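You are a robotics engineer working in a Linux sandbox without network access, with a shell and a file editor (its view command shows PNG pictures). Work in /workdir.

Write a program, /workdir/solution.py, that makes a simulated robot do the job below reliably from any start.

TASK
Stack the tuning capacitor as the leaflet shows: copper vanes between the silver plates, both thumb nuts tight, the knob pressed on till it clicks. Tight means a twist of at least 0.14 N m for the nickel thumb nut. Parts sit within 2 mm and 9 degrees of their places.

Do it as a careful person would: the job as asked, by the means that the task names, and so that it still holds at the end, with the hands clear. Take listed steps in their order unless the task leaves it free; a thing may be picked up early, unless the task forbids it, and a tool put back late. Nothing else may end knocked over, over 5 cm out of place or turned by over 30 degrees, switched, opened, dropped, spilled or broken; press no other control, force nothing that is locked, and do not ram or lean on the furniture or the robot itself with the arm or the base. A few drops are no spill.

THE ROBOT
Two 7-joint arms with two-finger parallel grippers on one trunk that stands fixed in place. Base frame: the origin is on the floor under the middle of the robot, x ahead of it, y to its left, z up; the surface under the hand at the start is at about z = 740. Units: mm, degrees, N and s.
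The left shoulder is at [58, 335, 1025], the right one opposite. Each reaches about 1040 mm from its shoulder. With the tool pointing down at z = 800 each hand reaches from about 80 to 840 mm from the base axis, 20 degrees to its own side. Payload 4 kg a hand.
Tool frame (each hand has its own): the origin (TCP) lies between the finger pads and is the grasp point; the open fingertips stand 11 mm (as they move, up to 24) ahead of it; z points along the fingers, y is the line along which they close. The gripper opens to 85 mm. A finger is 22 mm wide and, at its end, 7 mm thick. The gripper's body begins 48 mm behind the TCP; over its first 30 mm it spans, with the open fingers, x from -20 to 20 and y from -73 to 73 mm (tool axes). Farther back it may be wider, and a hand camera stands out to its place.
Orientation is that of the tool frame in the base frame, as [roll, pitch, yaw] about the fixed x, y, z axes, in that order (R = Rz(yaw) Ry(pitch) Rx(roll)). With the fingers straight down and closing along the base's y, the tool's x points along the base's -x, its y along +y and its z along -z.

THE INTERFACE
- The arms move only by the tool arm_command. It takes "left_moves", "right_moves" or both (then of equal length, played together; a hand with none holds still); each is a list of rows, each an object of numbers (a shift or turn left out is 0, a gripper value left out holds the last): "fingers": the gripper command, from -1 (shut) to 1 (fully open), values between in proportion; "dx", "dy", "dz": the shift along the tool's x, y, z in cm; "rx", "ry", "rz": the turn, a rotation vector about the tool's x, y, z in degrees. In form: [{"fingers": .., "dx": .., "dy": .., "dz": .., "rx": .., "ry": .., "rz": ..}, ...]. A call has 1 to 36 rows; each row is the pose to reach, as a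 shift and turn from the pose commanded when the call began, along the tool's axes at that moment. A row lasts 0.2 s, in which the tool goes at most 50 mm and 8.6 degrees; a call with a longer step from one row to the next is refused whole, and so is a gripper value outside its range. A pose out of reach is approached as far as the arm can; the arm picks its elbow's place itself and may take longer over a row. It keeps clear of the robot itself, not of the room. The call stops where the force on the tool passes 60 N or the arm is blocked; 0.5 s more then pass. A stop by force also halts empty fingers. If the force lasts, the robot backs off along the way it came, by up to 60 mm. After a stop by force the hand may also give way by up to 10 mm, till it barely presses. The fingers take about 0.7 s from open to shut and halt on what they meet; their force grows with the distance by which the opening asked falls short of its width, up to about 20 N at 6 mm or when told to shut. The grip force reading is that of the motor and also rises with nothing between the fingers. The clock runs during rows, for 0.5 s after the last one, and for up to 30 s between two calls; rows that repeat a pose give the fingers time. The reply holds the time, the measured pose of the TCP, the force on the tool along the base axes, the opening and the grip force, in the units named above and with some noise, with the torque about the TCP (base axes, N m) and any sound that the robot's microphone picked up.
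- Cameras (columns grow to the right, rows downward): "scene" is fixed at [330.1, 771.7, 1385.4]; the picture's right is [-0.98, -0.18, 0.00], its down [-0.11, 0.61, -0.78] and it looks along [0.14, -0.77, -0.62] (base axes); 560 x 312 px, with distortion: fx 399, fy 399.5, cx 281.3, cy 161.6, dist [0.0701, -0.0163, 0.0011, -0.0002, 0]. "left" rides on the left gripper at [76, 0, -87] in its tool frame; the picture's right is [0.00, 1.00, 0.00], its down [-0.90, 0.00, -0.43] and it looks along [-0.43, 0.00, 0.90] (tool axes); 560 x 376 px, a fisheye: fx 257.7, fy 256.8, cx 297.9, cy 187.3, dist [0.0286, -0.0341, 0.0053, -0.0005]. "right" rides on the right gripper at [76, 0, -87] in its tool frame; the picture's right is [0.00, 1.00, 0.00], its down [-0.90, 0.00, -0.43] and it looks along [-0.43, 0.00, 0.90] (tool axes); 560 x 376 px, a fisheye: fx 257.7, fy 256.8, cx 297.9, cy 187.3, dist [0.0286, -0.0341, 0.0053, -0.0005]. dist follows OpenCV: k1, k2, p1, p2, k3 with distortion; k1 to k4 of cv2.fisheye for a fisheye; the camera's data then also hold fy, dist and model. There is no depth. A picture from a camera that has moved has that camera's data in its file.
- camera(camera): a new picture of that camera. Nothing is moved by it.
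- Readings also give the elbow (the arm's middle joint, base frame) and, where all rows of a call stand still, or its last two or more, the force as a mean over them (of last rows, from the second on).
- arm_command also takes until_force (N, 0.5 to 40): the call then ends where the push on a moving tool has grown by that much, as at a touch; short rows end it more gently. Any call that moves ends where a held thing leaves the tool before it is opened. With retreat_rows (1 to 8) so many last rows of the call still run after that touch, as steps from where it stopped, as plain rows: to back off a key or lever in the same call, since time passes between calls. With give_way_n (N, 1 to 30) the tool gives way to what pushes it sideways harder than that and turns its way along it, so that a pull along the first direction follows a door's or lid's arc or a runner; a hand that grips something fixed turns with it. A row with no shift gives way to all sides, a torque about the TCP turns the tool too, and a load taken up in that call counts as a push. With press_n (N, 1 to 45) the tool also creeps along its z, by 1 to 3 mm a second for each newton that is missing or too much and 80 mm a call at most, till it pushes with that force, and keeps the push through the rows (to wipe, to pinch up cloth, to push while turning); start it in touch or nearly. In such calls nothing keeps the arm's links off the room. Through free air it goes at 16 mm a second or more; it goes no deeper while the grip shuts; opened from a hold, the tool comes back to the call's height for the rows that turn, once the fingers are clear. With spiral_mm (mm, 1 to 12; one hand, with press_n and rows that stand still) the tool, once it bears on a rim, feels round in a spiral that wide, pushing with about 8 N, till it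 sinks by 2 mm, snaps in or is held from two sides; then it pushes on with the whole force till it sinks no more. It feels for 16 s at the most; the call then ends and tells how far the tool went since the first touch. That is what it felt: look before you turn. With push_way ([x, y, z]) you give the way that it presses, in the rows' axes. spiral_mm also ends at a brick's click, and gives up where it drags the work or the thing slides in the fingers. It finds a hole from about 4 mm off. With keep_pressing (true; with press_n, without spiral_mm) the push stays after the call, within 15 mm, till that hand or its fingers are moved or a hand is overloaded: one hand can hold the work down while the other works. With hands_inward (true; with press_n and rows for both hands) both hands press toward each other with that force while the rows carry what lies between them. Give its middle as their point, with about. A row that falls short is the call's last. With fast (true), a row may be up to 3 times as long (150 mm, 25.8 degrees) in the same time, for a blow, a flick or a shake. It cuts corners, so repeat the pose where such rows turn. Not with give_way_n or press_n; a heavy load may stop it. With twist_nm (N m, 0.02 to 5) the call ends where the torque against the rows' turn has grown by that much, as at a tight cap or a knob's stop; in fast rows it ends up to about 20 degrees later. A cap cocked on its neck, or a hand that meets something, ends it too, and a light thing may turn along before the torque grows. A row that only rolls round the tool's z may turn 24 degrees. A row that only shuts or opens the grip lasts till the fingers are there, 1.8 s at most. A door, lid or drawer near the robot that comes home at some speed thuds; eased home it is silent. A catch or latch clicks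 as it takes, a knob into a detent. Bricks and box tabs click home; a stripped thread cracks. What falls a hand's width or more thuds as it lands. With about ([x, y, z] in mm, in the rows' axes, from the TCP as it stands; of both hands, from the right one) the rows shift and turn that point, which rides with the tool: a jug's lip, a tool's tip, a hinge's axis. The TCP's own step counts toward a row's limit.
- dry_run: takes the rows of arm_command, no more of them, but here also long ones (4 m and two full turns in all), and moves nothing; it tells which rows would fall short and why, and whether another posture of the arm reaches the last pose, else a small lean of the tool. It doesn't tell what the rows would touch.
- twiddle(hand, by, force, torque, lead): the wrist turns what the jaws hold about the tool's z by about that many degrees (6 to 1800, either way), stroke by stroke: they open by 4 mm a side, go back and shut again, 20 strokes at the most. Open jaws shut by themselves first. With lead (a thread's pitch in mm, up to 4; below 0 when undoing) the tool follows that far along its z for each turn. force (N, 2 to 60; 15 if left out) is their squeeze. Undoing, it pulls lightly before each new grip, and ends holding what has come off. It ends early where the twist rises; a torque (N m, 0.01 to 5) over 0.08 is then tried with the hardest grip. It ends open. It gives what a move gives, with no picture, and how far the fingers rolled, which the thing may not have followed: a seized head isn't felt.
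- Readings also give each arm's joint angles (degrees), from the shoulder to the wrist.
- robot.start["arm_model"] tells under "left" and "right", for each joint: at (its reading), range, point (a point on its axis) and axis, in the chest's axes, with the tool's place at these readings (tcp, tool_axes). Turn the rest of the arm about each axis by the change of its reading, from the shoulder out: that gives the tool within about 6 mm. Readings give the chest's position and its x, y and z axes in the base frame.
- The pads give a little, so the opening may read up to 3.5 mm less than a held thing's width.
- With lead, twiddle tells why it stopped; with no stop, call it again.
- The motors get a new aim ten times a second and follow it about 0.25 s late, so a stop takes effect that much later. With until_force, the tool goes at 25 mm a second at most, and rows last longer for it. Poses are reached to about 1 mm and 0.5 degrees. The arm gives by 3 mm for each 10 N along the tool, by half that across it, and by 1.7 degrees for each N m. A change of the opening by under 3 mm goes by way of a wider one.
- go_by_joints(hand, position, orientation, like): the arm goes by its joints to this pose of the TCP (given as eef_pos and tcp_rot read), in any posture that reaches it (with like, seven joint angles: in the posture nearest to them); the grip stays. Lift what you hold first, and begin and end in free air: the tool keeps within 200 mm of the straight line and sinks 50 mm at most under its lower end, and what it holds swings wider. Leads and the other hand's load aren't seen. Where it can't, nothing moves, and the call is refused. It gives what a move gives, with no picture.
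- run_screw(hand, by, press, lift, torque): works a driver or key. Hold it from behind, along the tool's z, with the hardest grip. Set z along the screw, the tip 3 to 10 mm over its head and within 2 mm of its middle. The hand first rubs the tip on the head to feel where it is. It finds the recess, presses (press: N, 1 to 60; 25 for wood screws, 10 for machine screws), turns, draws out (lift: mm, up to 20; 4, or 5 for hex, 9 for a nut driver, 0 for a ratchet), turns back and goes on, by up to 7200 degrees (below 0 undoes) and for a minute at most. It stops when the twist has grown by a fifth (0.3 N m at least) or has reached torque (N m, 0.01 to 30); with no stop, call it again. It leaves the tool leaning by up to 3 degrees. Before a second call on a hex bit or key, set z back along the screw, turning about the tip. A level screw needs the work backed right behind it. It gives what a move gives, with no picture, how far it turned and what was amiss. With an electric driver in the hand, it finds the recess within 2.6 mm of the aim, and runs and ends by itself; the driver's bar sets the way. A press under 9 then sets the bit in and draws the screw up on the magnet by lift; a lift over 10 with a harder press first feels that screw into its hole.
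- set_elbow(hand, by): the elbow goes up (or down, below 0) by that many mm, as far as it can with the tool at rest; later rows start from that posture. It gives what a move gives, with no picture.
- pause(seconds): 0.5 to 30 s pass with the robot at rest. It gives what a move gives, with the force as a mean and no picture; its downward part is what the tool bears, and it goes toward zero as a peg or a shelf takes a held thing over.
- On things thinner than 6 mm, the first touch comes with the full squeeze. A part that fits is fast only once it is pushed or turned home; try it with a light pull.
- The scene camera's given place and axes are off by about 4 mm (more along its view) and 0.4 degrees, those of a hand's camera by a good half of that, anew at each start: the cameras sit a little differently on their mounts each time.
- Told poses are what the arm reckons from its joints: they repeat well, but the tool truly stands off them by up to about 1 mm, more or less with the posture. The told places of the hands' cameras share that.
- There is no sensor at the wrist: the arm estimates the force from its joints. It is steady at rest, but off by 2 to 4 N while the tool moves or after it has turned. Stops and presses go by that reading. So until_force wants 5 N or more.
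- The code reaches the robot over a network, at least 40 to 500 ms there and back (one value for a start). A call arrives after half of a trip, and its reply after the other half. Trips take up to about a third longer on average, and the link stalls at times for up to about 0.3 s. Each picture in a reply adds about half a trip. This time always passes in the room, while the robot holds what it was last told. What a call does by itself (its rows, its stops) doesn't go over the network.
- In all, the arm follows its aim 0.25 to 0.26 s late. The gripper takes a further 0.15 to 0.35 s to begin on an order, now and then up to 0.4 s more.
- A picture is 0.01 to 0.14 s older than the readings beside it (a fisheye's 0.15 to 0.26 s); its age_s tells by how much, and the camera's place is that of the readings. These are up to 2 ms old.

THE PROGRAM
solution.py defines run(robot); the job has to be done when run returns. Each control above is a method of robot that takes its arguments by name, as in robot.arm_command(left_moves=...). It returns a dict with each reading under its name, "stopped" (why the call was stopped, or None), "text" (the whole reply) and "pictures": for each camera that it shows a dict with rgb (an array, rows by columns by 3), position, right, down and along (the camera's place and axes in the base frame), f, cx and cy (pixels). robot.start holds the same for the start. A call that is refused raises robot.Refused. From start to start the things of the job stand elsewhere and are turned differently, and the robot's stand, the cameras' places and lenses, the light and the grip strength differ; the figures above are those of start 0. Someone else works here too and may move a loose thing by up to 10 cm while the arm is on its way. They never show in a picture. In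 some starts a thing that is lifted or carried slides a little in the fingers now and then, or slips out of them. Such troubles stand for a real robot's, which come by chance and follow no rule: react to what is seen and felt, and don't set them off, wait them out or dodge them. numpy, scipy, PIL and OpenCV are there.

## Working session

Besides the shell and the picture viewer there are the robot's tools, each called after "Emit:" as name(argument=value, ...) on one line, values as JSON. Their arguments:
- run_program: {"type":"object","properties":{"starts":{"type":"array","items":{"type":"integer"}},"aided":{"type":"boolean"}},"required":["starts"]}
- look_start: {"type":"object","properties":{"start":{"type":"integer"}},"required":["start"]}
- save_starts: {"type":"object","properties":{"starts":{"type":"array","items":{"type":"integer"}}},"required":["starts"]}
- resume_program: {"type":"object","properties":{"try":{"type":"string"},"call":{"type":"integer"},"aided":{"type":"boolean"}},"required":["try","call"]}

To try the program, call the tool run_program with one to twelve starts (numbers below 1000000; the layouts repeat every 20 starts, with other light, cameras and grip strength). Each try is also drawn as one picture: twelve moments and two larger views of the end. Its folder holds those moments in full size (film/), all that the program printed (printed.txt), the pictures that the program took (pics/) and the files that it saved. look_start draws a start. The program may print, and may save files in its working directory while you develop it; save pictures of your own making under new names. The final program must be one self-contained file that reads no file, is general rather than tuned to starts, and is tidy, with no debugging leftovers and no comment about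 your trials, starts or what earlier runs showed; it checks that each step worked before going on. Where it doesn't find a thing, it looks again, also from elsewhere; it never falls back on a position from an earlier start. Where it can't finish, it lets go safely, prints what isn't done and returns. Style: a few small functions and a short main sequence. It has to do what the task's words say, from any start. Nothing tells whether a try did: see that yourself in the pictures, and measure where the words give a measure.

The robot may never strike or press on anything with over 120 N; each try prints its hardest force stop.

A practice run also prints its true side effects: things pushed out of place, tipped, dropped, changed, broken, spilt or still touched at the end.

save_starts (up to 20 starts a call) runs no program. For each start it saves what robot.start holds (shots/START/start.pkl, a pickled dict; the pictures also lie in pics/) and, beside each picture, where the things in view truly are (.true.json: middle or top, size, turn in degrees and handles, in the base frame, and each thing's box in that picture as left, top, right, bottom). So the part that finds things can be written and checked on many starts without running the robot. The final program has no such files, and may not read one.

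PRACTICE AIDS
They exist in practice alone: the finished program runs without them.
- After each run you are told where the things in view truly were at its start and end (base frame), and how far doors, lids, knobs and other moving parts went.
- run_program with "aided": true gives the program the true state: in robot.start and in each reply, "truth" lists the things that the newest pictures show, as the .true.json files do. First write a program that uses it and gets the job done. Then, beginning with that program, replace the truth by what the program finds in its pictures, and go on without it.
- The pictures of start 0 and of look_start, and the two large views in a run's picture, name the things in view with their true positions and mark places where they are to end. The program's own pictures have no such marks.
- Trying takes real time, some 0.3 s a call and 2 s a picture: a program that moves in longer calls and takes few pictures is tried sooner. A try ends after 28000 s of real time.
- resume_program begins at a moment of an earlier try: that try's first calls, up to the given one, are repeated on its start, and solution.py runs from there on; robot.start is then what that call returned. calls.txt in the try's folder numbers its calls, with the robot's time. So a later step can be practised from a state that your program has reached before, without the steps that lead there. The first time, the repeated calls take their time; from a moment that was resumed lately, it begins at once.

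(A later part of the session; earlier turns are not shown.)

View /workdir/v/s0_scene.png

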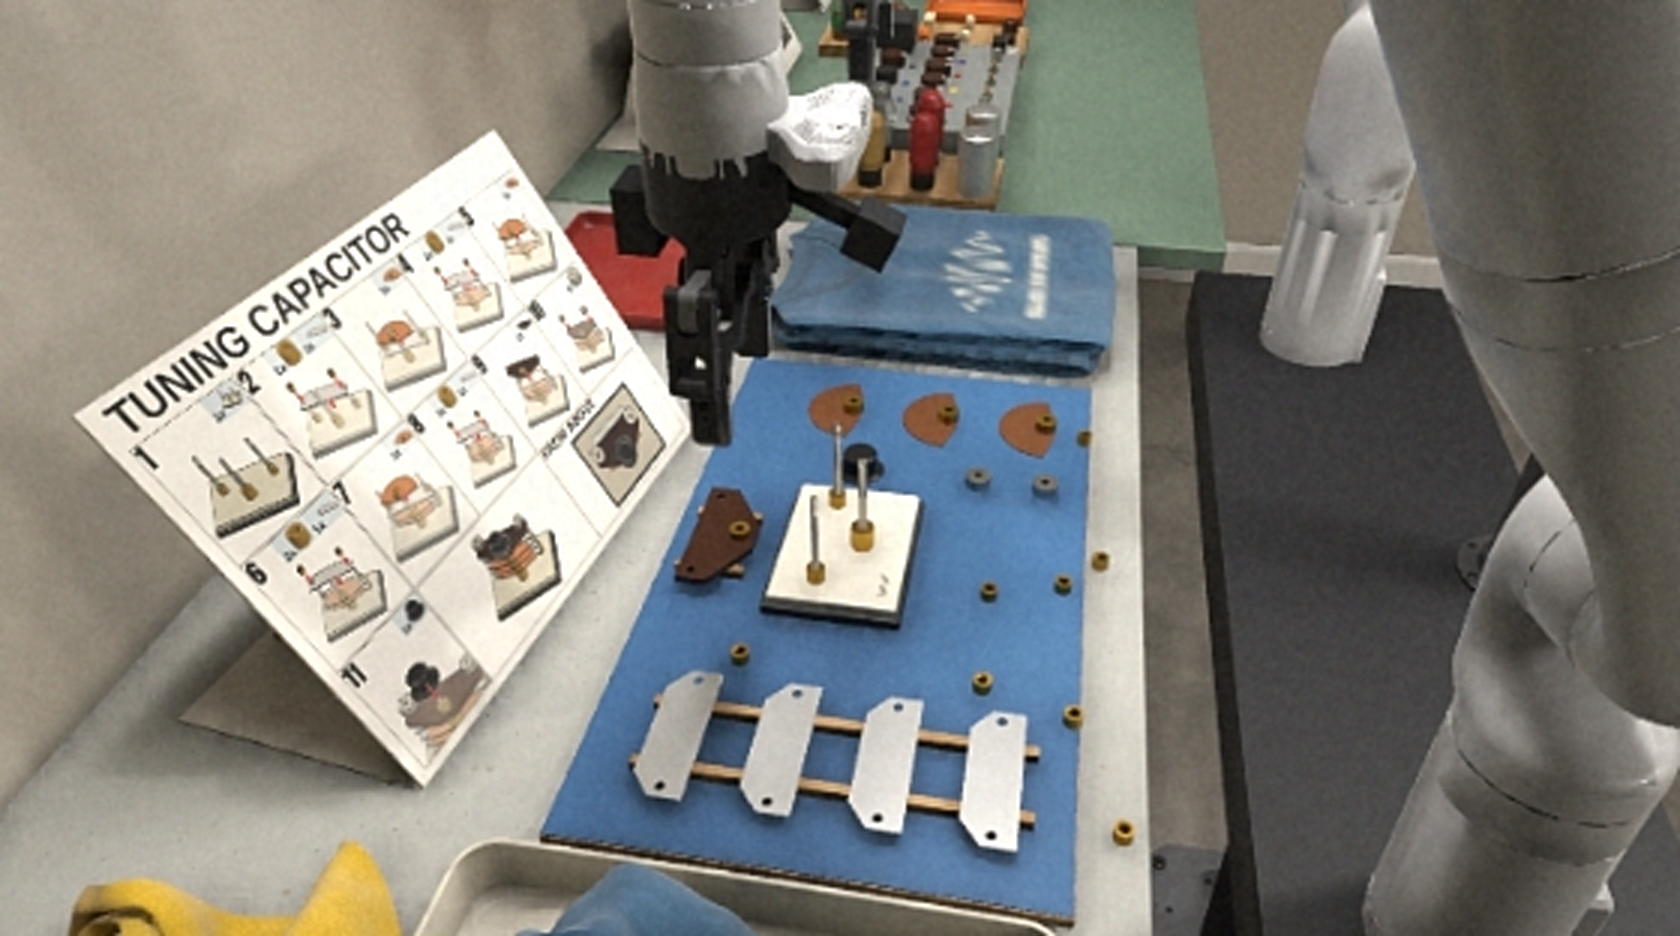

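View /workdir/v/s0_left.png

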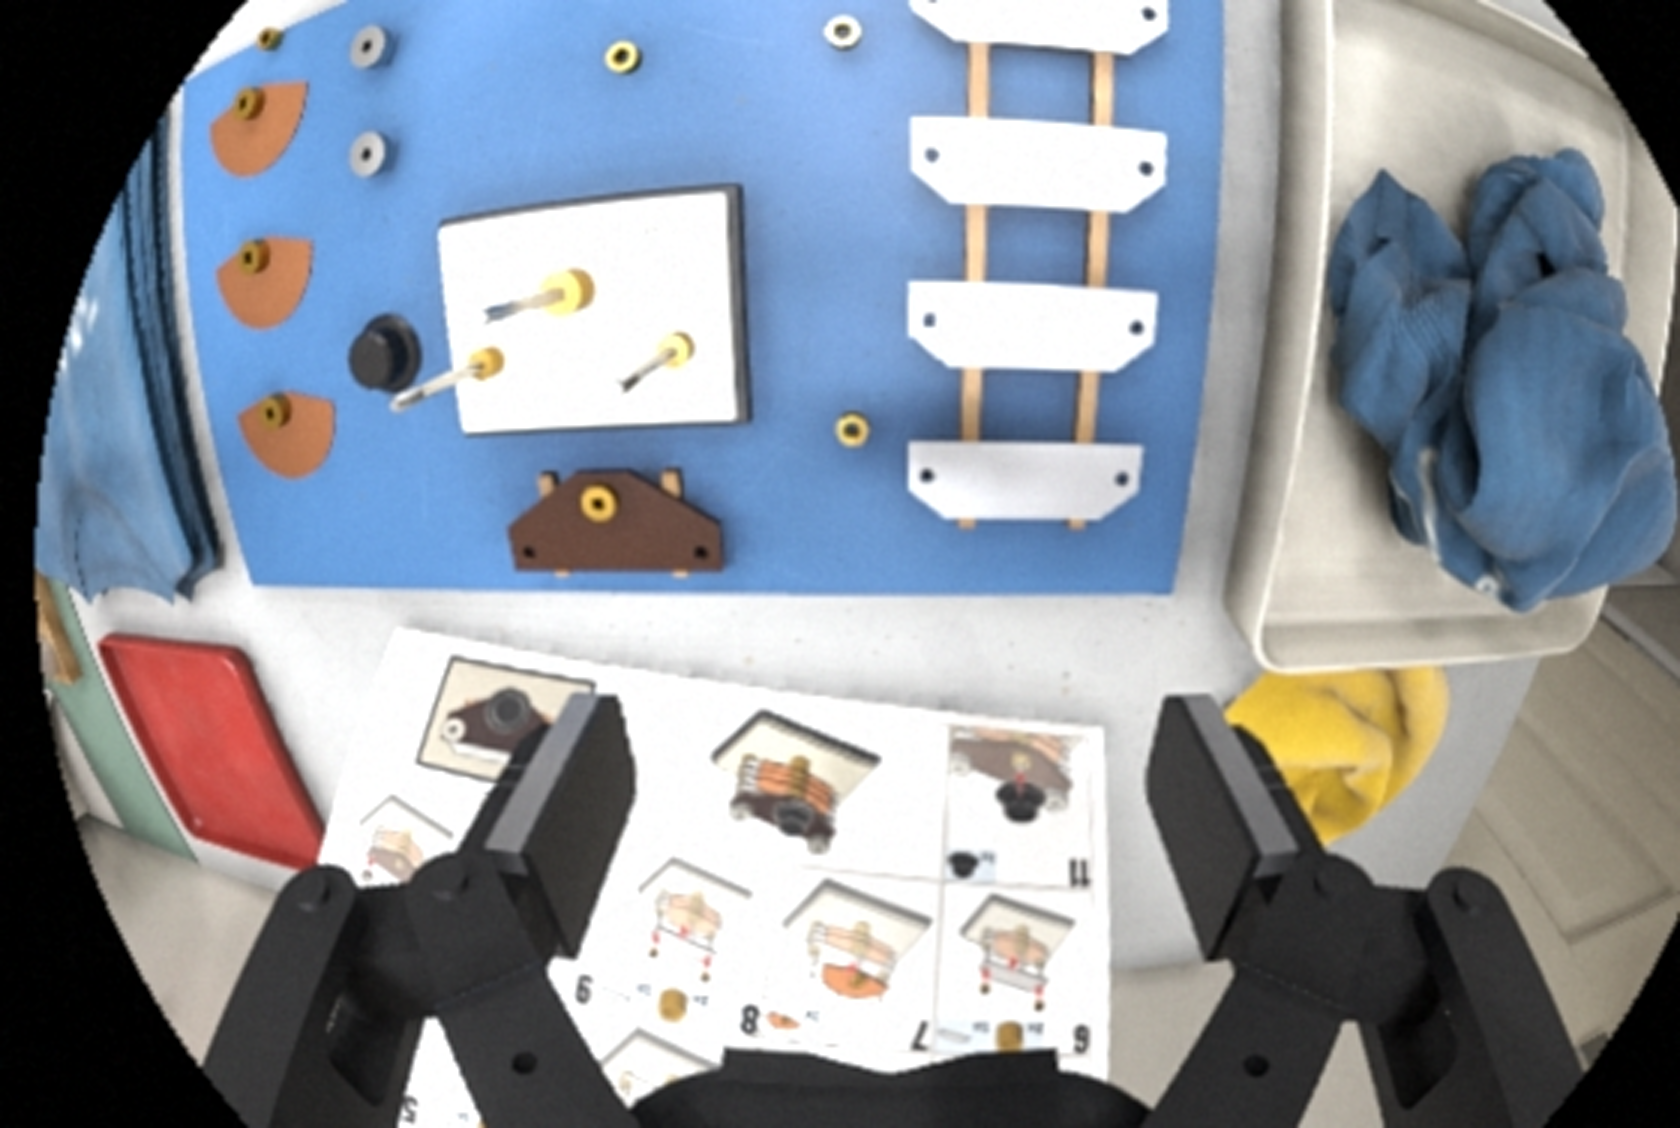

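View /workdir/v/scenes_a.png

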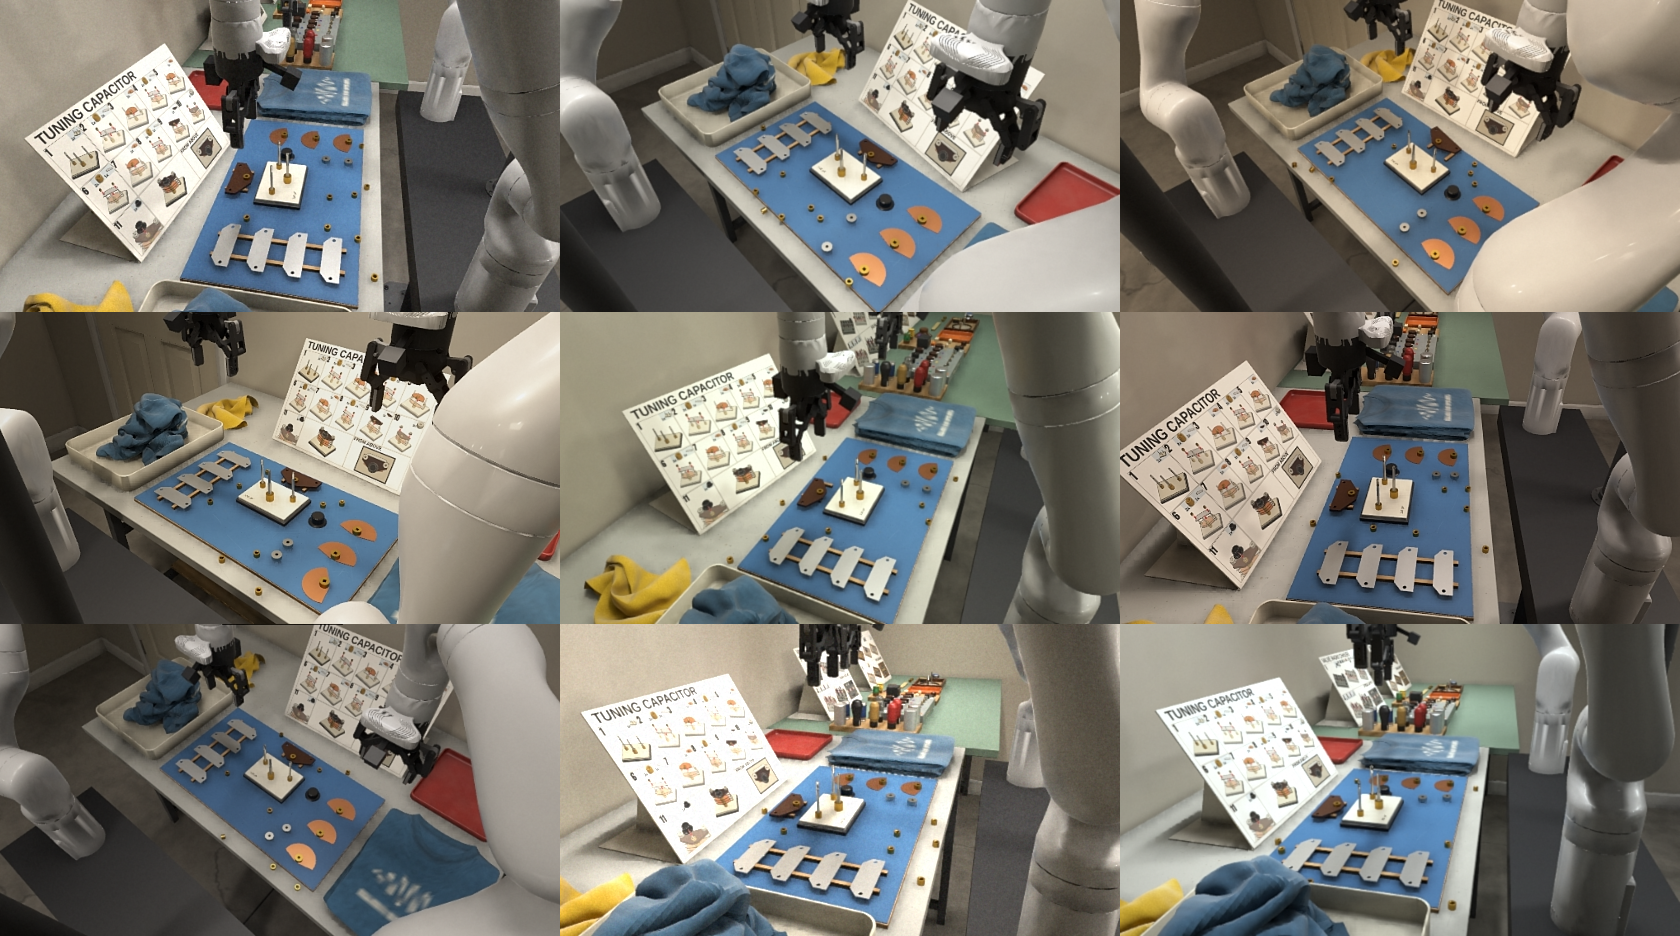

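View /workdir/v/scenes_b.png

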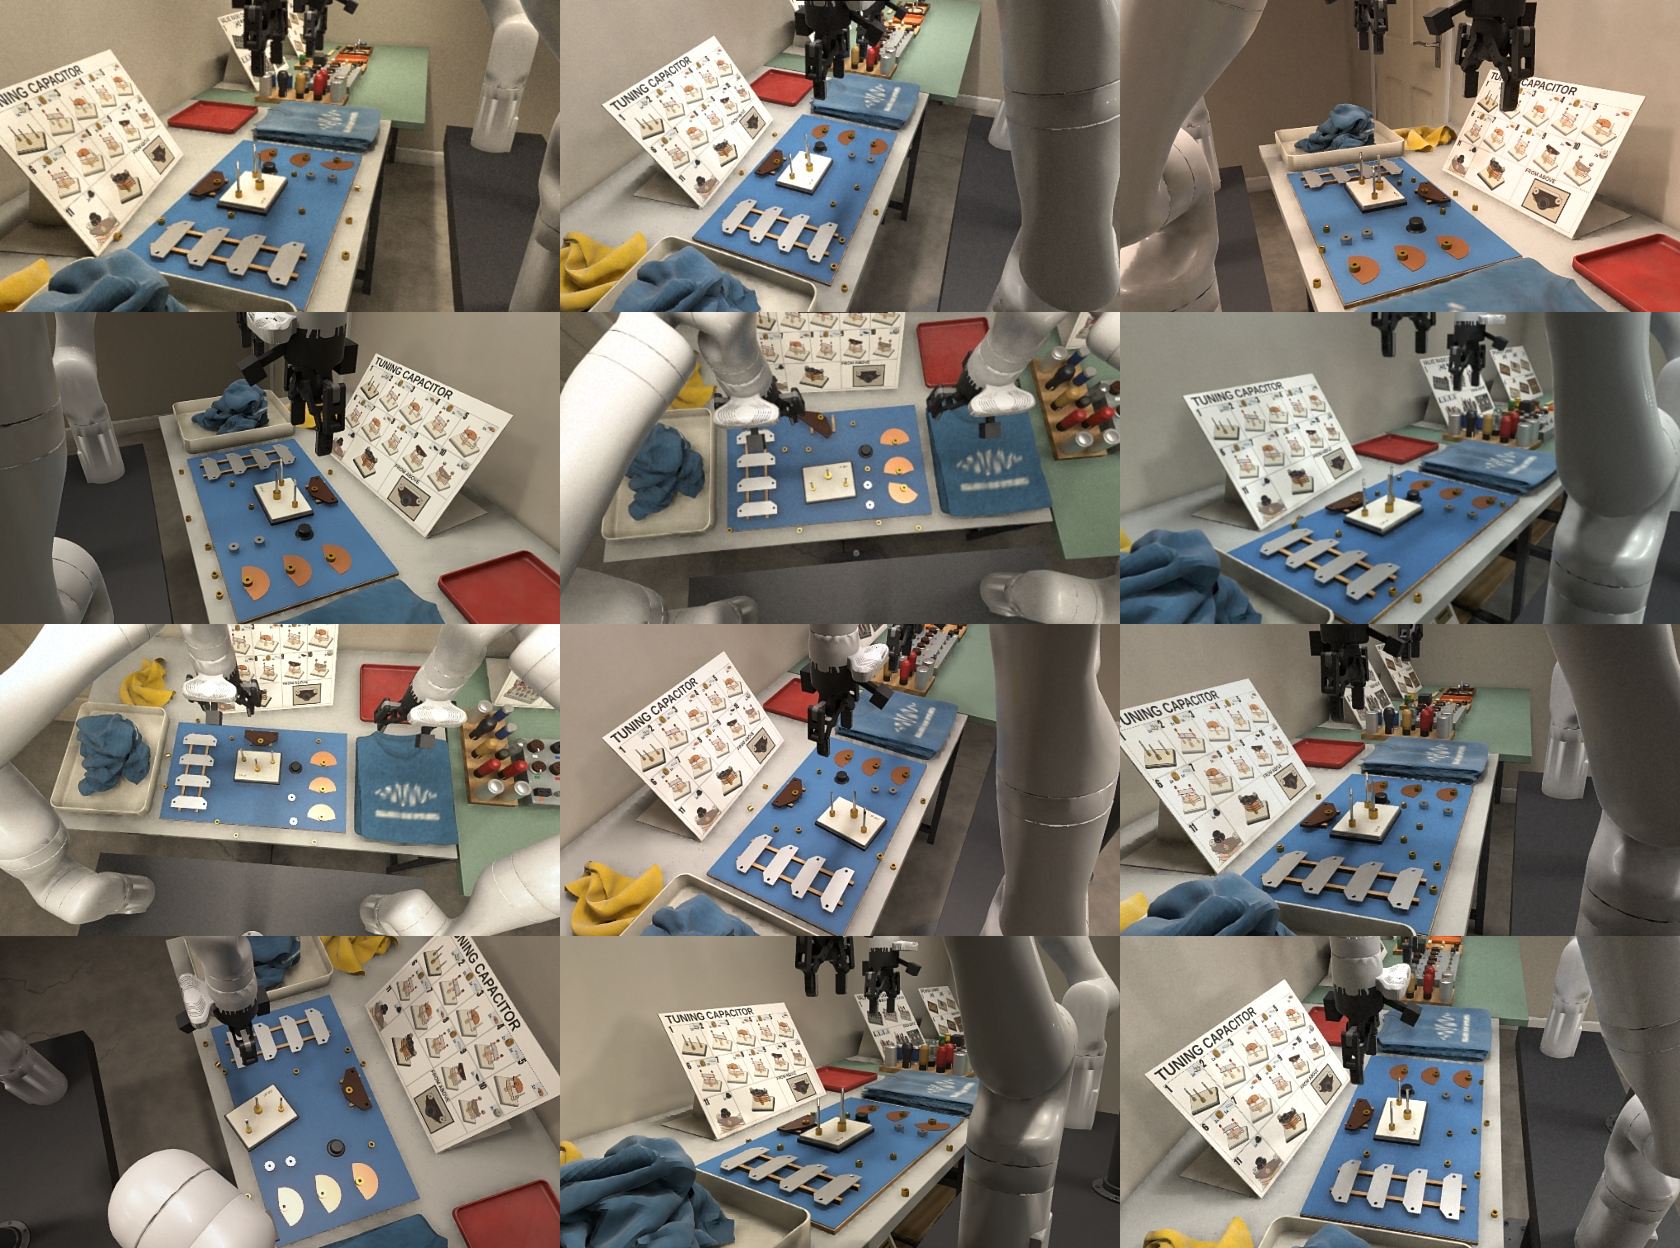

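```bash
cd /workdir; python3 -c "
import json,pickle
for i in range(20):
    th={}
    for c in ['scene','left','right']:
        for t in json.load(open(f'shots/{i}/pics/000_{c}.true.json'))['things']:
            th[(t['name'],tuple(t['centre']))]=t
    d=pickle.load(open(f'shots/{i}/start.pkl','rb'))
    print('==',i,d['left_eef_pos'],d['right_eef_pos'],d['chest position'], d['pictures']['left']['f'],d['pictures']['right']['f'])
    names=sorted(set(k[0] for k in th))
    for n in names:
        print('  ',n,[(*map(int,t['centre']),int(t['yaw'])) for k,t in sorted(th.items()) if k[0]==n], set(tuple(t['size']) for k,t in th.items() if k[0]==n))
"
```

```text
== 0 [497.0, 219.4, 1004.2] [491.4, -232.7, 1040.2] [-0.0, -0.1, 1024.9] 257.7 257.7
   brass spacer [(242, 296, 745, -60), (259, 43, 745, 17), (276, -106, 756, -81), (276, 218, 756, 110), (287, 88, 756, 138), (339, 199, 756, 153), (342, 106, 756, 83), (512, 202, 756, -178)] {(13.0, 13.0, 10.0)}
   capacitor frame [(456, 85, 802, -90)] {(144.0, 106.0, 103.0)}
   copper moving vane [(326, -120, 757, -90), (414, -120, 757, -90), (502, -120, 757, -90)] {(84.0, 52.0, 12.0)}
   fixed plate [(325, 280, 761, -90), (395, 280, 761, -90), (465, 280, 761, -90), (535, 280, 761, -90)] {(106.0, 36.0, 2.0)}
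== 1 [512.8, 180.1, 1013.3] [409.9, -208.4, 1091.6] [-0.1, -0.1, 1024.9] 257.7 257.7
   brass spacer [(259, 140, 746, -94), (272, -118, 756, -108), (272, 91, 756, -144), (274, 190, 756, -23), (330, 31, 756, -90), (334, 67, 756, 138), (351, 191, 756, 49), (416, 361, 756, 77)] {(13.0, 13.0, 10.0)}
   capacitor frame [(456, 85, 802, -90)] {(144.0, 106.0, 103.0)}
   copper moving vane [(326, -120, 757, -90), (414, -120, 757, -90), (502, -120, 757, -90)] {(84.0, 52.0, 12.0)}
   fixed plate [(325, 280, 761, -90), (395, 280, 761, -90), (465, 280, 761, -90), (535, 280, 761, -90)] {(106.0, 36.0, 2.0)}
== 2 [490.6, 231.7, 1040.5] [432.0, -154.6, 1094.8] [0.1, -0.1, 1024.6] 257.7 257.7
   brass spacer [(234, 320, 746, -29), (239, -71, 745, -27), (257, 274, 746, -71), (272, 205, 756, -109), (466, 183, 756, -34), (525, -53, 756, 66), (545, -23, 756, 87), (577, -10, 756, -160)] {(13.0, 13.0, 10.0)}
   capacitor frame [(456, 85, 802, -90)] {(144.0, 106.0, 103.0)}
   copper moving vane [(326, -120, 757, -90), (414, -120, 757, -90), (502, -120, 757, -90)] {(84.0, 52.0, 12.0)}
   fixed plate [(325, 280, 761, -90), (395, 280, 761, -90), (465, 280, 761, -90), (535, 280, 761, -90)] {(106.0, 36.0, 2.0)}
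== 3 [415.6, 196.3, 1073.9] [412.7, -202.9, 1093.8] [0.0, 0.1, 1024.9] 257.7 257.7
   brass spacer [(242, -50, 745, 48), (258, 61, 745, -4), (304, 7, 756, 79), (365, 202, 756, -149), (452, 190, 756, 27), (516, -14, 756, 147), (542, 173, 756, -77), (549, -45, 756, 10)] {(13.0, 13.0, 10.0)}
   capacitor frame [(456, 85, 802, -90)] {(144.0, 106.0, 103.0)}
   copper moving vane [(318, -126, 757, 26), (414, -120, 757, -90), (502, -120, 757, -90)] {(84.0, 52.0, 12.0)}
   fixed plate [(325, 280, 761, -90), (395, 280, 761, -90), (465, 280, 761, -90), (535, 280, 761, -90)] {(106.0, 36.0, 2.0)}
== 4 [488.5, 237.9, 1002.4] [494.9, -225.0, 1024.9] [-0.0, 0.0, 1024.8] 257.7 257.7
   brass spacer [(251, -120, 745, -116), (275, 85, 756, 24), (303, 34, 756, -34), (471, 204, 756, -106), (586, 279, 756, 71), (613, -70, 745, -22), (622, 151, 745, -158), (626, 353, 745, -31)] {(13.0, 13.0, 10.0)}
   capacitor frame [(456, 85, 802, -90)] {(144.0, 106.0, 103.0)}
   copper moving vane [(326, -120, 757, -90), (414, -120, 757, -90), (502, -120, 757, -90)] {(84.0, 52.0, 12.0)}
   fixed plate [(325, 280, 761, -90), (395, 280, 761, -90), (465, 280, 761, -90), (535, 280, 761, -90)] {(106.0, 36.0, 2.0)}
== 5 [505.7, 199.5, 1021.7] [497.9, -218.1, 1018.7] [-0.0, -0.1, 1025.0] 257.7 257.7
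   brass spacer [(242, 199, 745, 43), (275, 19, 756, 38), (279, 91, 756, 87), (330, 28, 756, 34), (385, 182, 756, -72), (475, 178, 756, -156), (593, 2, 756, 33), (610, 166, 745, -71)] {(13.0, 13.0, 10.0)}
   capacitor frame [(456, 85, 802, -90)] {(144.0, 106.0, 103.0)}
   copper moving vane [(326, -120, 757, -90), (414, -120, 757, -90), (502, -120, 757, -90)] {(84.0, 52.0, 12.0)}
   fixed plate [(325, 280, 761, -90), (395, 280, 761, -90), (465, 280, 761, -90), (535, 280, 761, -90)] {(106.0, 36.0, 2.0)}
== 6 [494.5, 226.3, 994.1] [506.8, -196.7, 1050.7] [-0.1, 0.2, 1024.9] 257.7 257.7
   brass spacer [(285, 69, 746, 54), (305, -160, 745, 107), (306, -83, 745, 15), (416, 23, 756, 40), (431, 197, 756, -178), (611, 2, 756, -9), (644, 174, 756, -98), (663, -62, 745, 4)] {(13.0, 13.0, 10.0)}
   capacitor frame [(506, 85, 802, -90)] {(144.0, 106.0, 103.0)}
   copper moving vane [(376, -120, 757, -90), (464, -120, 757, -90), (552, -120, 757, -90)] {(84.0, 52.0, 12.0)}
   fixed plate [(375, 280, 761, -90), (445, 280, 761, -90), (515, 280, 761, -90), (585, 280, 761, -90)] {(106.0, 36.0, 2.0)}
== 7 [452.8, 78.1, 1055.1] [553.7, -375.6, 1014.5] [0.1, 0.0, 1024.9] 257.7 257.7
   brass spacer [(235, 64, 745, -11), (243, 191, 745, -72), (250, -23, 745, -23), (308, 131, 756, 131), (310, 68, 756, -137), (504, 325, 745, 94), (525, 131, 756, 25), (615, 46, 745, -14)] {(13.0, 13.0, 10.0)}
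   capacitor frame [(456, 35, 802, -90)] {(144.0, 106.0, 103.0)}
   copper moving vane [(326, -170, 757, -90), (414, -170, 757, -90), (502, -170, 757, -90)] {(84.0, 52.0, 12.0)}
   fixed plate [(325, 230, 761, -90), (395, 230, 761, -90), (465, 230, 761, -90), (535, 230, 761, -90)] {(106.0, 36.0, 2.0)}
== 8 [424.3, 177.5, 1094.3] [504.8, -199.9, 1005.4] [0.1, 0.0, 1024.9] 257.7 257.7
   brass spacer [(246, -130, 745, 103), (252, 346, 745, 107), (279, 183, 756, 104), (485, 355, 756, 88), (553, -88, 756, -116), (580, 270, 756, -166), (612, 324, 745, 72), (613, 225, 745, -23)] {(13.0, 13.0, 10.0)}
   capacitor frame [(456, 85, 802, -90)] {(144.0, 106.0, 103.0)}
   copper moving vane [(326, -120, 757, -90), (414, -120, 757, -90), (502, -120, 757, -90)] {(84.0, 52.0, 12.0)}
   fixed plate [(325, 280, 761, -90), (395, 280, 761, -90), (465, 280, 761, -90), (535, 280, 761, -90)] {(106.0, 36.0, 2.0)}
== 9 [505.1, 200.7, 1047.0] [514.9, -173.4, 1002.2] [-0.0, 0.1, 1025.0] 257.7 257.7
   brass spacer [(344, 270, 745, -153), (357, 160, 745, 116), (360, 28, 746, -97), (447, 173, 756, 71), (506, 25, 756, -101), (574, 230, 756, -5), (689, 288, 756, 53), (746, 341, 746, 91)] {(13.0, 13.0, 10.0)}
   capacitor frame [(561, 138, 802, -91)] {(144.0, 106.0, 103.0)}
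   copper moving vane [(419, -62, 757, 25), (518, -67, 757, -91), (606, -68, 757, -91)] {(84.0, 52.0, 12.0)}
   fixed plate [(432, 334, 761, -91), (502, 333, 761, -91), (572, 333, 761, -91), (642, 332, 761, -91)] {(106.0, 36.0, 2.0)}
== 10 [443.3, 122.3, 1079.8] [482.3, -251.3, 1004.1] [-0.0, -0.0, 1024.7] 257.7 257.7
   brass spacer [(341, 95, 745, -62), (343, 309, 745, 88), (377, 280, 756, 127), (384, 213, 756, -174), (408, 41, 756, 57), (444, 117, 756, -33), (726, 85, 745, 89), (731, -107, 746, -11)] {(13.0, 13.0, 10.0)}
   capacitor frame [(556, 35, 802, -90)] {(144.0, 106.0, 103.0)}
   copper moving vane [(405, -154, 757, 92), (514, -170, 757, -90), (602, -170, 757, -90)] {(84.0, 52.0, 12.0)}
   fixed plate [(425, 230, 761, -90), (495, 230, 761, -90), (565, 230, 761, -90), (635, 230, 761, -90)] {(106.0, 36.0, 2.0)}
== 11 [442.0, 127.5, 1087.6] [474.7, -263.4, 1054.4] [0.1, 0.1, 1024.9] 257.7 257.7
   brass spacer [(237, -163, 745, 21), (264, -84, 756, -9), (289, -15, 756, 81), (510, 136, 756, 92), (536, -41, 756, -125), (551, 139, 756, 78), (620, 48, 745, 53), (622, -36, 745, -119)] {(13.0, 13.0, 10.0)}
   capacitor frame [(429, 93, 802, 90)] {(144.0, 106.0, 103.0)}
   copper moving vane [(318, -163, 757, -90), (406, -163, 757, -90), (494, -163, 757, -90)] {(84.0, 52.0, 12.0)}
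   fixed plate [(318, 237, 761, -90), (388, 237, 761, -90), (458, 237, 761, -90), (528, 237, 761, -90)] {(106.0, 36.0, 2.0)}
== 12 [433.0, 155.2, 1092.3] [405.0, -218.0, 1090.0] [0.1, -0.2, 1024.8] 257.7 257.7
   brass spacer [(234, 65, 745, -145), (248, 263, 745, -120), (254, -172, 745, -123), (256, -121, 745, 96), (259, -41, 745, -94), (360, 146, 756, 98), (380, 42, 756, 19), (628, 120, 745, 46)] {(13.0, 13.0, 10.0)}
   capacitor frame [(456, 35, 802, -90)] {(144.0, 106.0, 103.0)}
   copper moving vane [(326, -170, 757, -90), (414, -170, 757, -90), (502, -170, 757, -90)] {(84.0, 52.0, 12.0)}
   fixed plate [(325, 230, 761, -90), (395, 230, 761, -90), (465, 230, 761, -90), (535, 230, 761, -90)] {(106.0, 36.0, 2.0)}
== 13 [424.2, 177.1, 1097.3] [418.2, -191.6, 1078.0] [-0.1, 0.1, 1024.7] 257.7 257.7
   brass spacer [(236, -151, 745, -168), (257, 169, 745, -118), (259, -46, 745, -2), (274, 354, 756, 62), (410, -31, 756, 106), (483, 130, 756, 103), (489, 198, 756, 5), (551, -4, 756, 6)] {(13.0, 13.0, 10.0)}
   capacitor frame [(381, 80, 802, 93)] {(144.0, 106.0, 103.0)}
   copper moving vane [(333, -118, 757, 60), (414, -120, 757, -90), (502, -120, 757, -90)] {(84.0, 52.0, 12.0)}
   fixed plate [(325, 280, 761, -90), (395, 280, 761, -90), (465, 280, 761, -90), (535, 280, 761, -90)] {(106.0, 36.0, 2.0)}
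== 14 [429.3, 164.5, 1101.0] [505.4, -200.6, 994.6] [-0.1, -0.0, 1024.8] 257.7 257.7
   brass spacer [(300, 309, 745, 38), (330, -72, 756, -107), (330, 332, 756, -150), (528, 250, 756, -153), (598, 48, 756, -124), (617, -64, 756, -110), (627, 275, 756, -77), (657, 236, 746, 90)] {(13.0, 13.0, 10.0)}
   capacitor frame [(506, 135, 802, -90)] {(144.0, 106.0, 103.0)}
   copper moving vane [(376, -70, 757, -90), (464, -70, 757, -90), (552, -70, 757, -90)] {(84.0, 52.0, 12.0)}
   fixed plate [(375, 330, 761, -90), (445, 330, 761, -90), (515, 330, 761, -90), (585, 330, 761, -90)] {(106.0, 36.0, 2.0)}
== 15 [453.1, 76.0, 1090.2] [448.6, -307.5, 1066.3] [-0.0, -0.1, 1024.9] 257.7 257.7
   brass spacer [(236, -152, 745, 27), (238, 80, 745, -97), (272, 138, 756, 75), (370, 313, 756, 170), (479, 328, 746, -154), (551, 131, 756, -74), (561, -151, 756, 18), (612, 254, 745, -177)] {(13.0, 13.0, 10.0)}
   capacitor frame [(456, 35, 802, -90)] {(144.0, 106.0, 103.0)}
   copper moving vane [(326, -170, 757, -90), (414, -170, 757, -90), (502, -170, 757, -90)] {(84.0, 52.0, 12.0)}
   fixed plate [(325, 230, 761, -90), (395, 230, 761, -90), (465, 230, 761, -90), (535, 230, 761, -90)] {(106.0, 36.0, 2.0)}
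== 16 [427.8, 168.6, 1059.7] [427.7, -168.6, 1057.6] [-0.1, 0.1, 1024.7] 257.7 257.7
   brass spacer [(289, -55, 745, -115), (289, 169, 745, 25), (323, 165, 756, -107), (526, 179, 756, 129), (577, 199, 756, -167), (583, -28, 756, 76), (680, 164, 746, 162), (691, 80, 746, -81)] {(13.0, 13.0, 10.0)}
   capacitor frame [(423, 104, 802, -8)] {(144.0, 106.0, 103.0)}
   copper moving vane [(376, -120, 757, -90), (464, -120, 757, -90), (552, -120, 757, -90)] {(84.0, 52.0, 12.0)}
   fixed plate [(375, 280, 761, -90), (445, 280, 761, -90), (515, 280, 761, -90), (585, 280, 761, -90)] {(106.0, 36.0, 2.0)}
== 17 [456.3, 56.3, 1007.1] [442.2, -315.9, 1062.1] [0.0, -0.1, 1024.8] 257.7 257.7
   brass spacer [(282, 171, 756, -146), (289, 104, 756, 30), (338, 81, 756, -2), (350, -29, 756, 21), (367, 31, 756, 93), (407, -120, 756, -106), (576, 120, 756, 42), (625, -138, 745, -99)] {(13.0, 13.0, 10.0)}
   capacitor frame [(456, -15, 802, -90)] {(144.0, 106.0, 103.0)}
   copper moving vane [(326, -220, 757, -90), (414, -220, 757, -90), (502, -220, 757, -90)] {(84.0, 52.0, 12.0)}
   fixed plate [(325, 180, 761, -90), (395, 180, 761, -90), (465, 180, 761, -90), (535, 180, 761, -90)] {(106.0, 36.0, 2.0)}
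== 18 [518.3, 163.3, 1008.6] [420.6, -185.9, 1102.3] [0.0, 0.3, 1024.7] 257.7 257.7
   brass spacer [(441, -73, 745, 54), (448, 327, 745, 16), (462, 260, 746, -61), (473, 230, 756, -1), (640, 176, 756, -86), (743, -52, 756, 140), (782, 192, 756, 127), (808, 149, 745, 6)] {(13.0, 13.0, 10.0)}
   capacitor frame [(525, 91, 802, -163)] {(144.0, 106.0, 103.0)}
   copper moving vane [(526, -120, 757, -90), (614, -120, 757, -90), (702, -120, 757, -90)] {(84.0, 52.0, 12.0)}
   fixed plate [(525, 280, 761, -90), (595, 280, 761, -90), (665, 280, 761, -90), (735, 280, 761, -90)] {(106.0, 36.0, 2.0)}
== 19 [437.5, 142.0, 1064.8] [505.9, -198.7, 999.4] [0.0, -0.1, 1024.7] 257.7 257.7
   brass spacer [(236, 207, 745, 72), (240, -10, 745, -120), (306, 114, 756, 99), (344, 177, 756, -120), (510, -41, 756, -18), (516, 200, 756, 50), (586, 0, 756, 134), (610, 195, 745, 158)] {(13.0, 13.0, 10.0)}
   capacitor frame [(456, 85, 802, -90)] {(144.0, 106.0, 103.0)}
   copper moving vane [(309, -96, 757, 34), (414, -120, 757, -90), (502, -120, 757, -90)] {(84.0, 52.0, 12.0)}
   fixed plate [(325, 280, 761, -90), (395, 280, 761, -90), (465, 280, 761, -90), (535, 280, 761, -90)] {(106.0, 36.0, 2.0)}
```

Emit:
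look_start(start=18)

```text
t: 0.0
left_eef_pos: [518.3, 163.3, 1008.6]
left_tcp_rot: [-180.0, 0.0, -179.9]
left_ft_force: [0.0, 0.0, 0.0]
left_moment: [0.0, 0.0, 0.0]
left_width: 85.3
left_finger_force: 0.0
left_joint angles: [-4.0, 31.6, -40.5, 78.4, 20.4, 77.3, 143.2]
left_elbow: [276.0, 352.1, 1384.9]
right_eef_pos: [420.6, -185.9, 1102.3]
right_tcp_rot: [-180.0, 0.0, 180.0]
right_ft_force: [0.0, 0.0, 0.0]
right_moment: [0.0, 0.0, 0.0]
right_width: 85.3
right_finger_force: 0.1
right_joint angles: [-15.6, 15.8, -49.8, 83.5, 12.0, 86.2, 146.1]
right_elbow: [164.0, -367.0, 1431.0]
chest position: [0.0, 0.3, 1024.7]
chest axes: [[1.0, 0.0004, 0.0], [-0.0004, 1.0, 0.0], [0.0, 0.0, 1.0]]
pictures: runs/002_start18/pics/000_scene.png, runs/002_start18/pics/000_right.png, runs/002_start18/pics/000_left.png
```

```bash
cd /workdir; python3 -c "
import pickle,cv2,numpy as np
ims=[pickle.load(open(f'shots/{i}/start.pkl','rb'))['pictures']['left']['rgb'][:,:,::-1] for i in range(20)]
cv2.imwrite('v/left_a.png',np.vstack([np.hstack(ims[r*3:r*3+3]) for r in range(3)]))
cv2.imwrite('v/left_b.png',np.vstack([np.hstack((ims+ims)[9+r*3:9+r*3+3]) for r in range(4)]))
"; ls pics; cat shots/0/pics/000_left.true.json | head -c 600
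```

```text
{"time_s": 0.0, "things": [{"name": "capacitor frame", "centre": [456.0, 85.0, 802.0], "size": [144.0, 106.0, 103.0], "yaw": -90.0, "tilt": 0, "foot_top_z": [751.0, 854.0], "box": [129, 60, 254, 147]}, {"name": "fixed plate", "centre": [325.0, 280.0, 761.0], "size": [106.0, 36.0, 2.0], "yaw": -90.0, "tilt": 0, "foot_top_z": [760.0, 761.0], "box": [304, -13, 394, 20]}, {"name": "brass spacer", "centre": [512.0, 202.0, 756.0], "size": [13.0, 13.0, 10.0], "yaw": -178.0, "tilt": 0, "foot_top_z": [751.0, 761.0], "box": [280, 137, 289, 149]}, {"name": "brass spacer", "centre": [287.0, 88.0, 756.0], 
```

View /workdir/v/left_b.png

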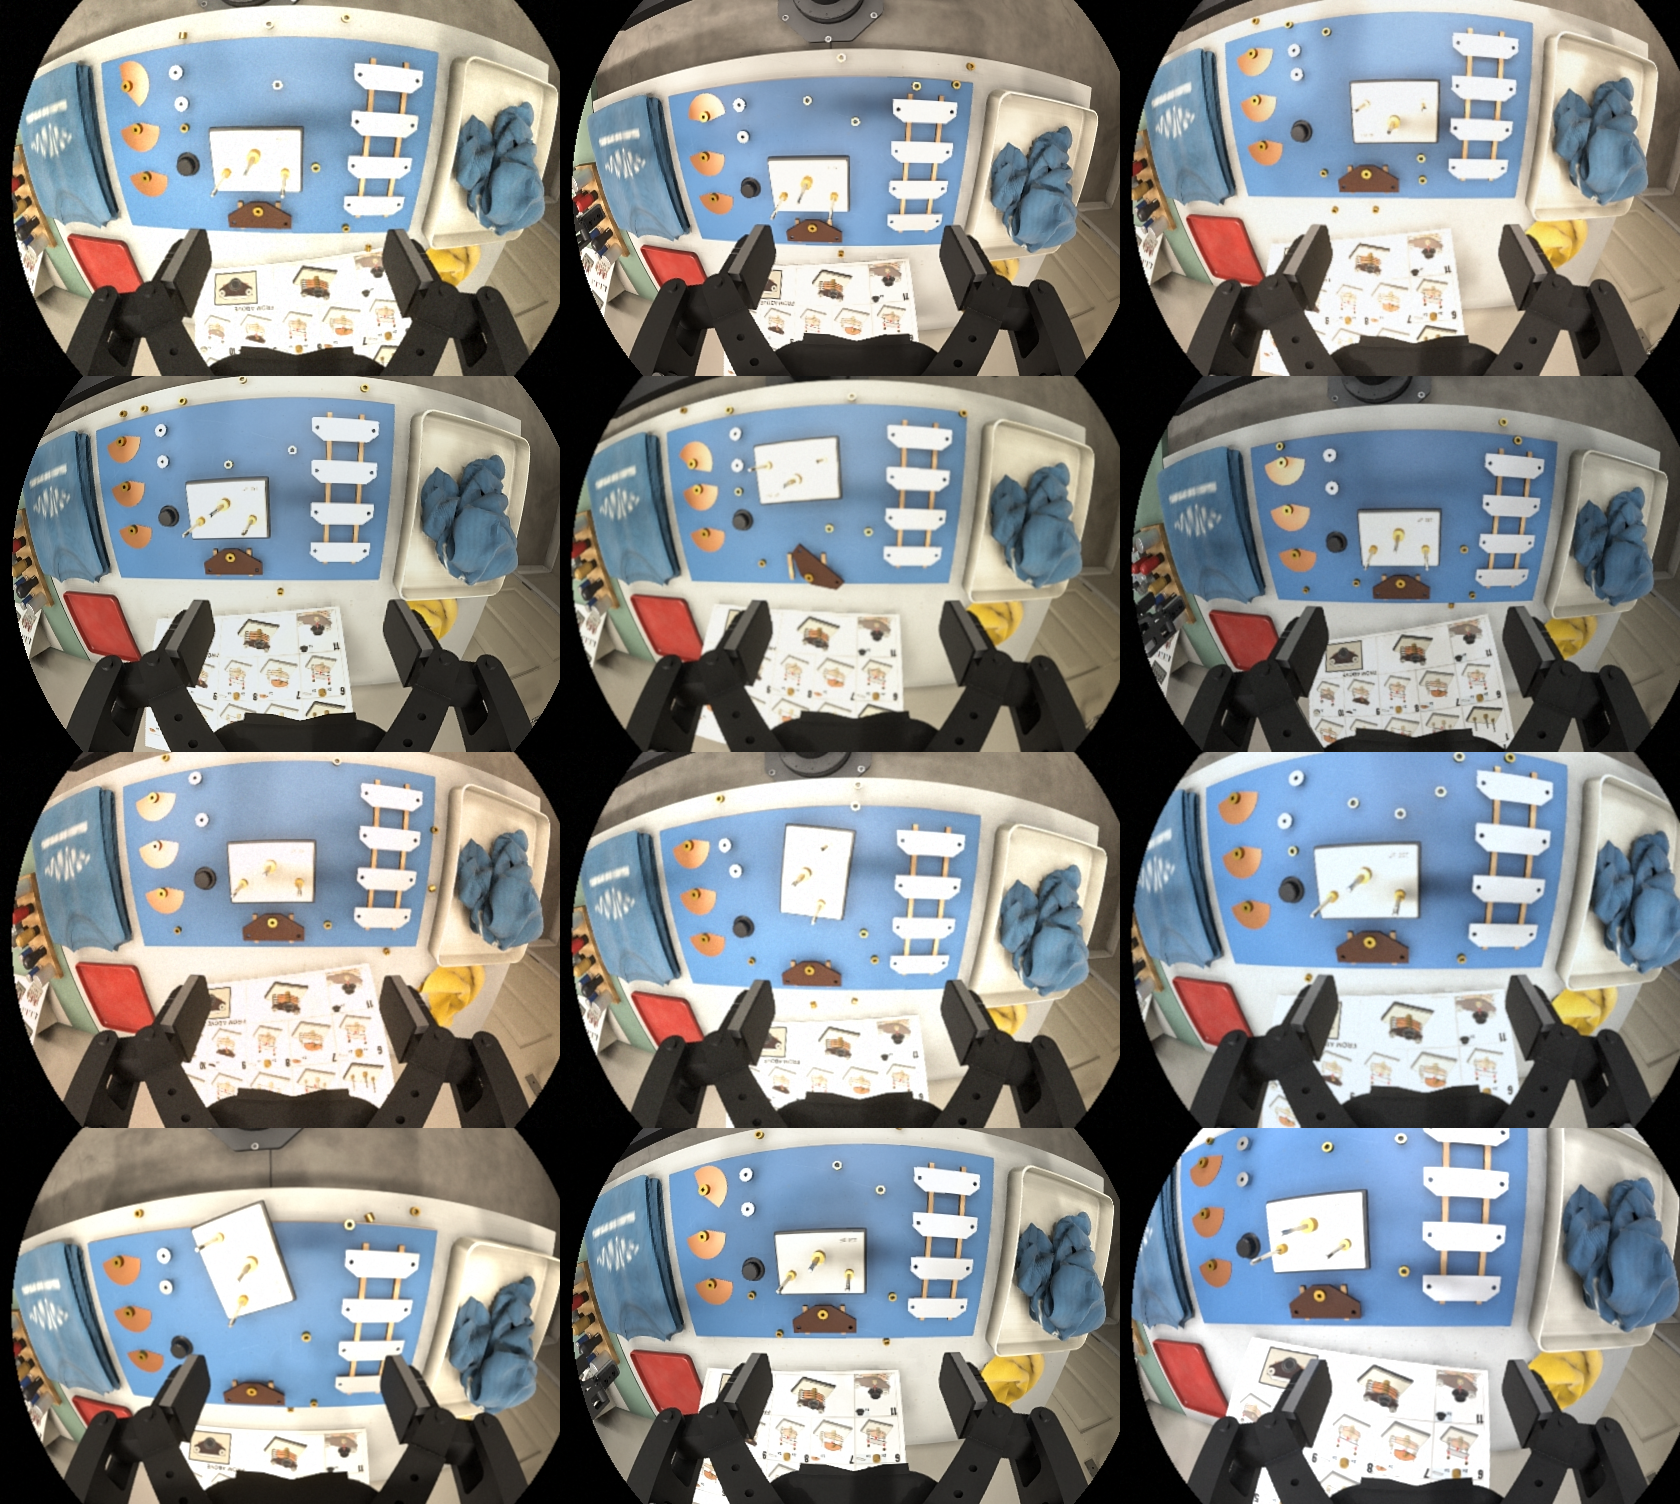

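```bash
cd /workdir; python3 -c "
import json,pickle
for i in range(20):
    th={}
    for c in ['scene','left','right']:
        for t in json.load(open(f'shots/{i}/pics/000_{c}.true.json'))['things']:
            th[(t['name'],tuple(t['centre']))]=t
    for k,t in th.items():
        if t['tilt']!=0 or set(t)-{'name','centre','size','yaw','tilt','foot_top_z','box'} or t['centre'][2]==746: print(i,t)
"; ls runs runs/*
```

```text
1 {'name': 'brass spacer', 'centre': [259.0, 140.0, 746.0], 'size': [13.0, 13.0, 10.0], 'yaw': -94.0, 'tilt': 90, 'foot_top_z': [738.0, 754.0], 'box': [478, 50, 488, 59]}
2 {'name': 'brass spacer', 'centre': [234.0, 320.0, 746.0], 'size': [13.0, 13.0, 10.0], 'yaw': -29.0, 'tilt': 90, 'foot_top_z': [738.0, 754.0], 'box': [516, 40, 526, 52]}
2 {'name': 'brass spacer', 'centre': [257.0, 274.0, 746.0], 'size': [13.0, 13.0, 10.0], 'yaw': -71.0, 'tilt': 90, 'foot_top_z': [738.0, 754.0], 'box': [503, 46, 512, 56]}
6 {'name': 'brass spacer', 'centre': [285.0, 69.0, 746.0], 'size': [13.0, 13.0, 10.0], 'yaw': 54.0, 'tilt': 90, 'foot_top_z': [738.0, 754.0], 'box': [452, -2, 466, 11]}
9 {'name': 'brass spacer', 'centre': [360.0, 28.0, 746.0], 'size': [13.0, 13.0, 10.0], 'yaw': -97.0, 'tilt': 90, 'foot_top_z': [738.0, 754.0], 'box': [433, 26, 446, 38]}
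9 {'name': 'brass spacer', 'centre': [746.0, 341.0, 746.0], 'size': [13.0, 13.0, 10.0], 'yaw': 91.0, 'tilt': 90, 'foot_top_z': [738.0, 754.0], 'box': [512, 239, 519, 246]}
10 {'name': 'brass spacer', 'centre': [726.0, 85.0, 745.0], 'size': [13.0, 13.0, 10.0], 'yaw': 89.0, 'tilt': 180, 'foot_top_z': [740.0, 750.0], 'box': [457, 251, 466, 260]}
10 {'name': 'brass spacer', 'centre': [731.0, -107.0, 746.0], 'size': [13.0, 13.0, 10.0], 'yaw': -11.0, 'tilt': 90, 'foot_top_z': [738.0, 754.0], 'box': [372, 262, 380, 269]}
12 {'name': 'brass spacer', 'centre': [628.0, 120.0, 745.0], 'size': [13.0, 13.0, 10.0], 'yaw': 46.0, 'tilt': 180, 'foot_top_z': [740.0, 750.0], 'box': [442, 218, 449, 226]}
12 {'name': 'brass spacer', 'centre': [248.0, 263.0, 745.0], 'size': [13.0, 13.0, 10.0], 'yaw': -120.0, 'tilt': 180, 'foot_top_z': [740.0, 750.0], 'box': [518, 60, 527, 70]}
14 {'name': 'brass spacer', 'centre': [657.0, 236.0, 746.0], 'size': [13.0, 13.0, 10.0], 'yaw': 90.0, 'tilt': 90, 'foot_top_z': [738.0, 754.0], 'box': [507, 215, 513, 221]}
15 {'name': 'brass spacer', 'centre': [479.0, 328.0, 746.0], 'size': [13.0, 13.0, 10.0], 'yaw': -154.0, 'tilt': 90, 'foot_top_z': [738.0, 754.0], 'box': [552, 152, 557, 159]}
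16 {'name': 'brass spacer', 'centre': [680.0, 164.0, 746.0], 'size': [13.0, 13.0, 10.0], 'yaw': 162.0, 'tilt': 90, 'foot_top_z': [738.0, 754.0], 'box': [445, 238, 453, 245]}
16 {'name': 'brass spacer', 'centre': [691.0, 80.0, 746.0], 'size': [13.0, 13.0, 10.0], 'yaw': -81.0, 'tilt': 90, 'foot_top_z': [738.0, 754.0]}
17 {'name': 'brass spacer', 'centre': [625.0, -138.0, 745.0], 'size': [13.0, 13.0, 10.0], 'yaw': -99.0, 'tilt': 180, 'foot_top_z': [740.0, 750.0], 'box': [384, 215, 391, 223]}
18 {'name': 'brass spacer', 'centre': [462.0, 260.0, 746.0], 'size': [13.0, 13.0, 10.0], 'yaw': -61.0, 'tilt': 90, 'foot_top_z': [737.0, 756.0], 'box': [494, 147, 501, 155]}
18 {'name': 'brass spacer', 'centre': [448.0, 327.0, 745.0], 'size': [13.0, 13.0, 10.0], 'yaw': 16.0, 'tilt': 180, 'foot_top_z': [740.0, 750.0], 'box': [513, 143, 520, 151]}
runs:
002_start18

runs/002_start18:
pics
```

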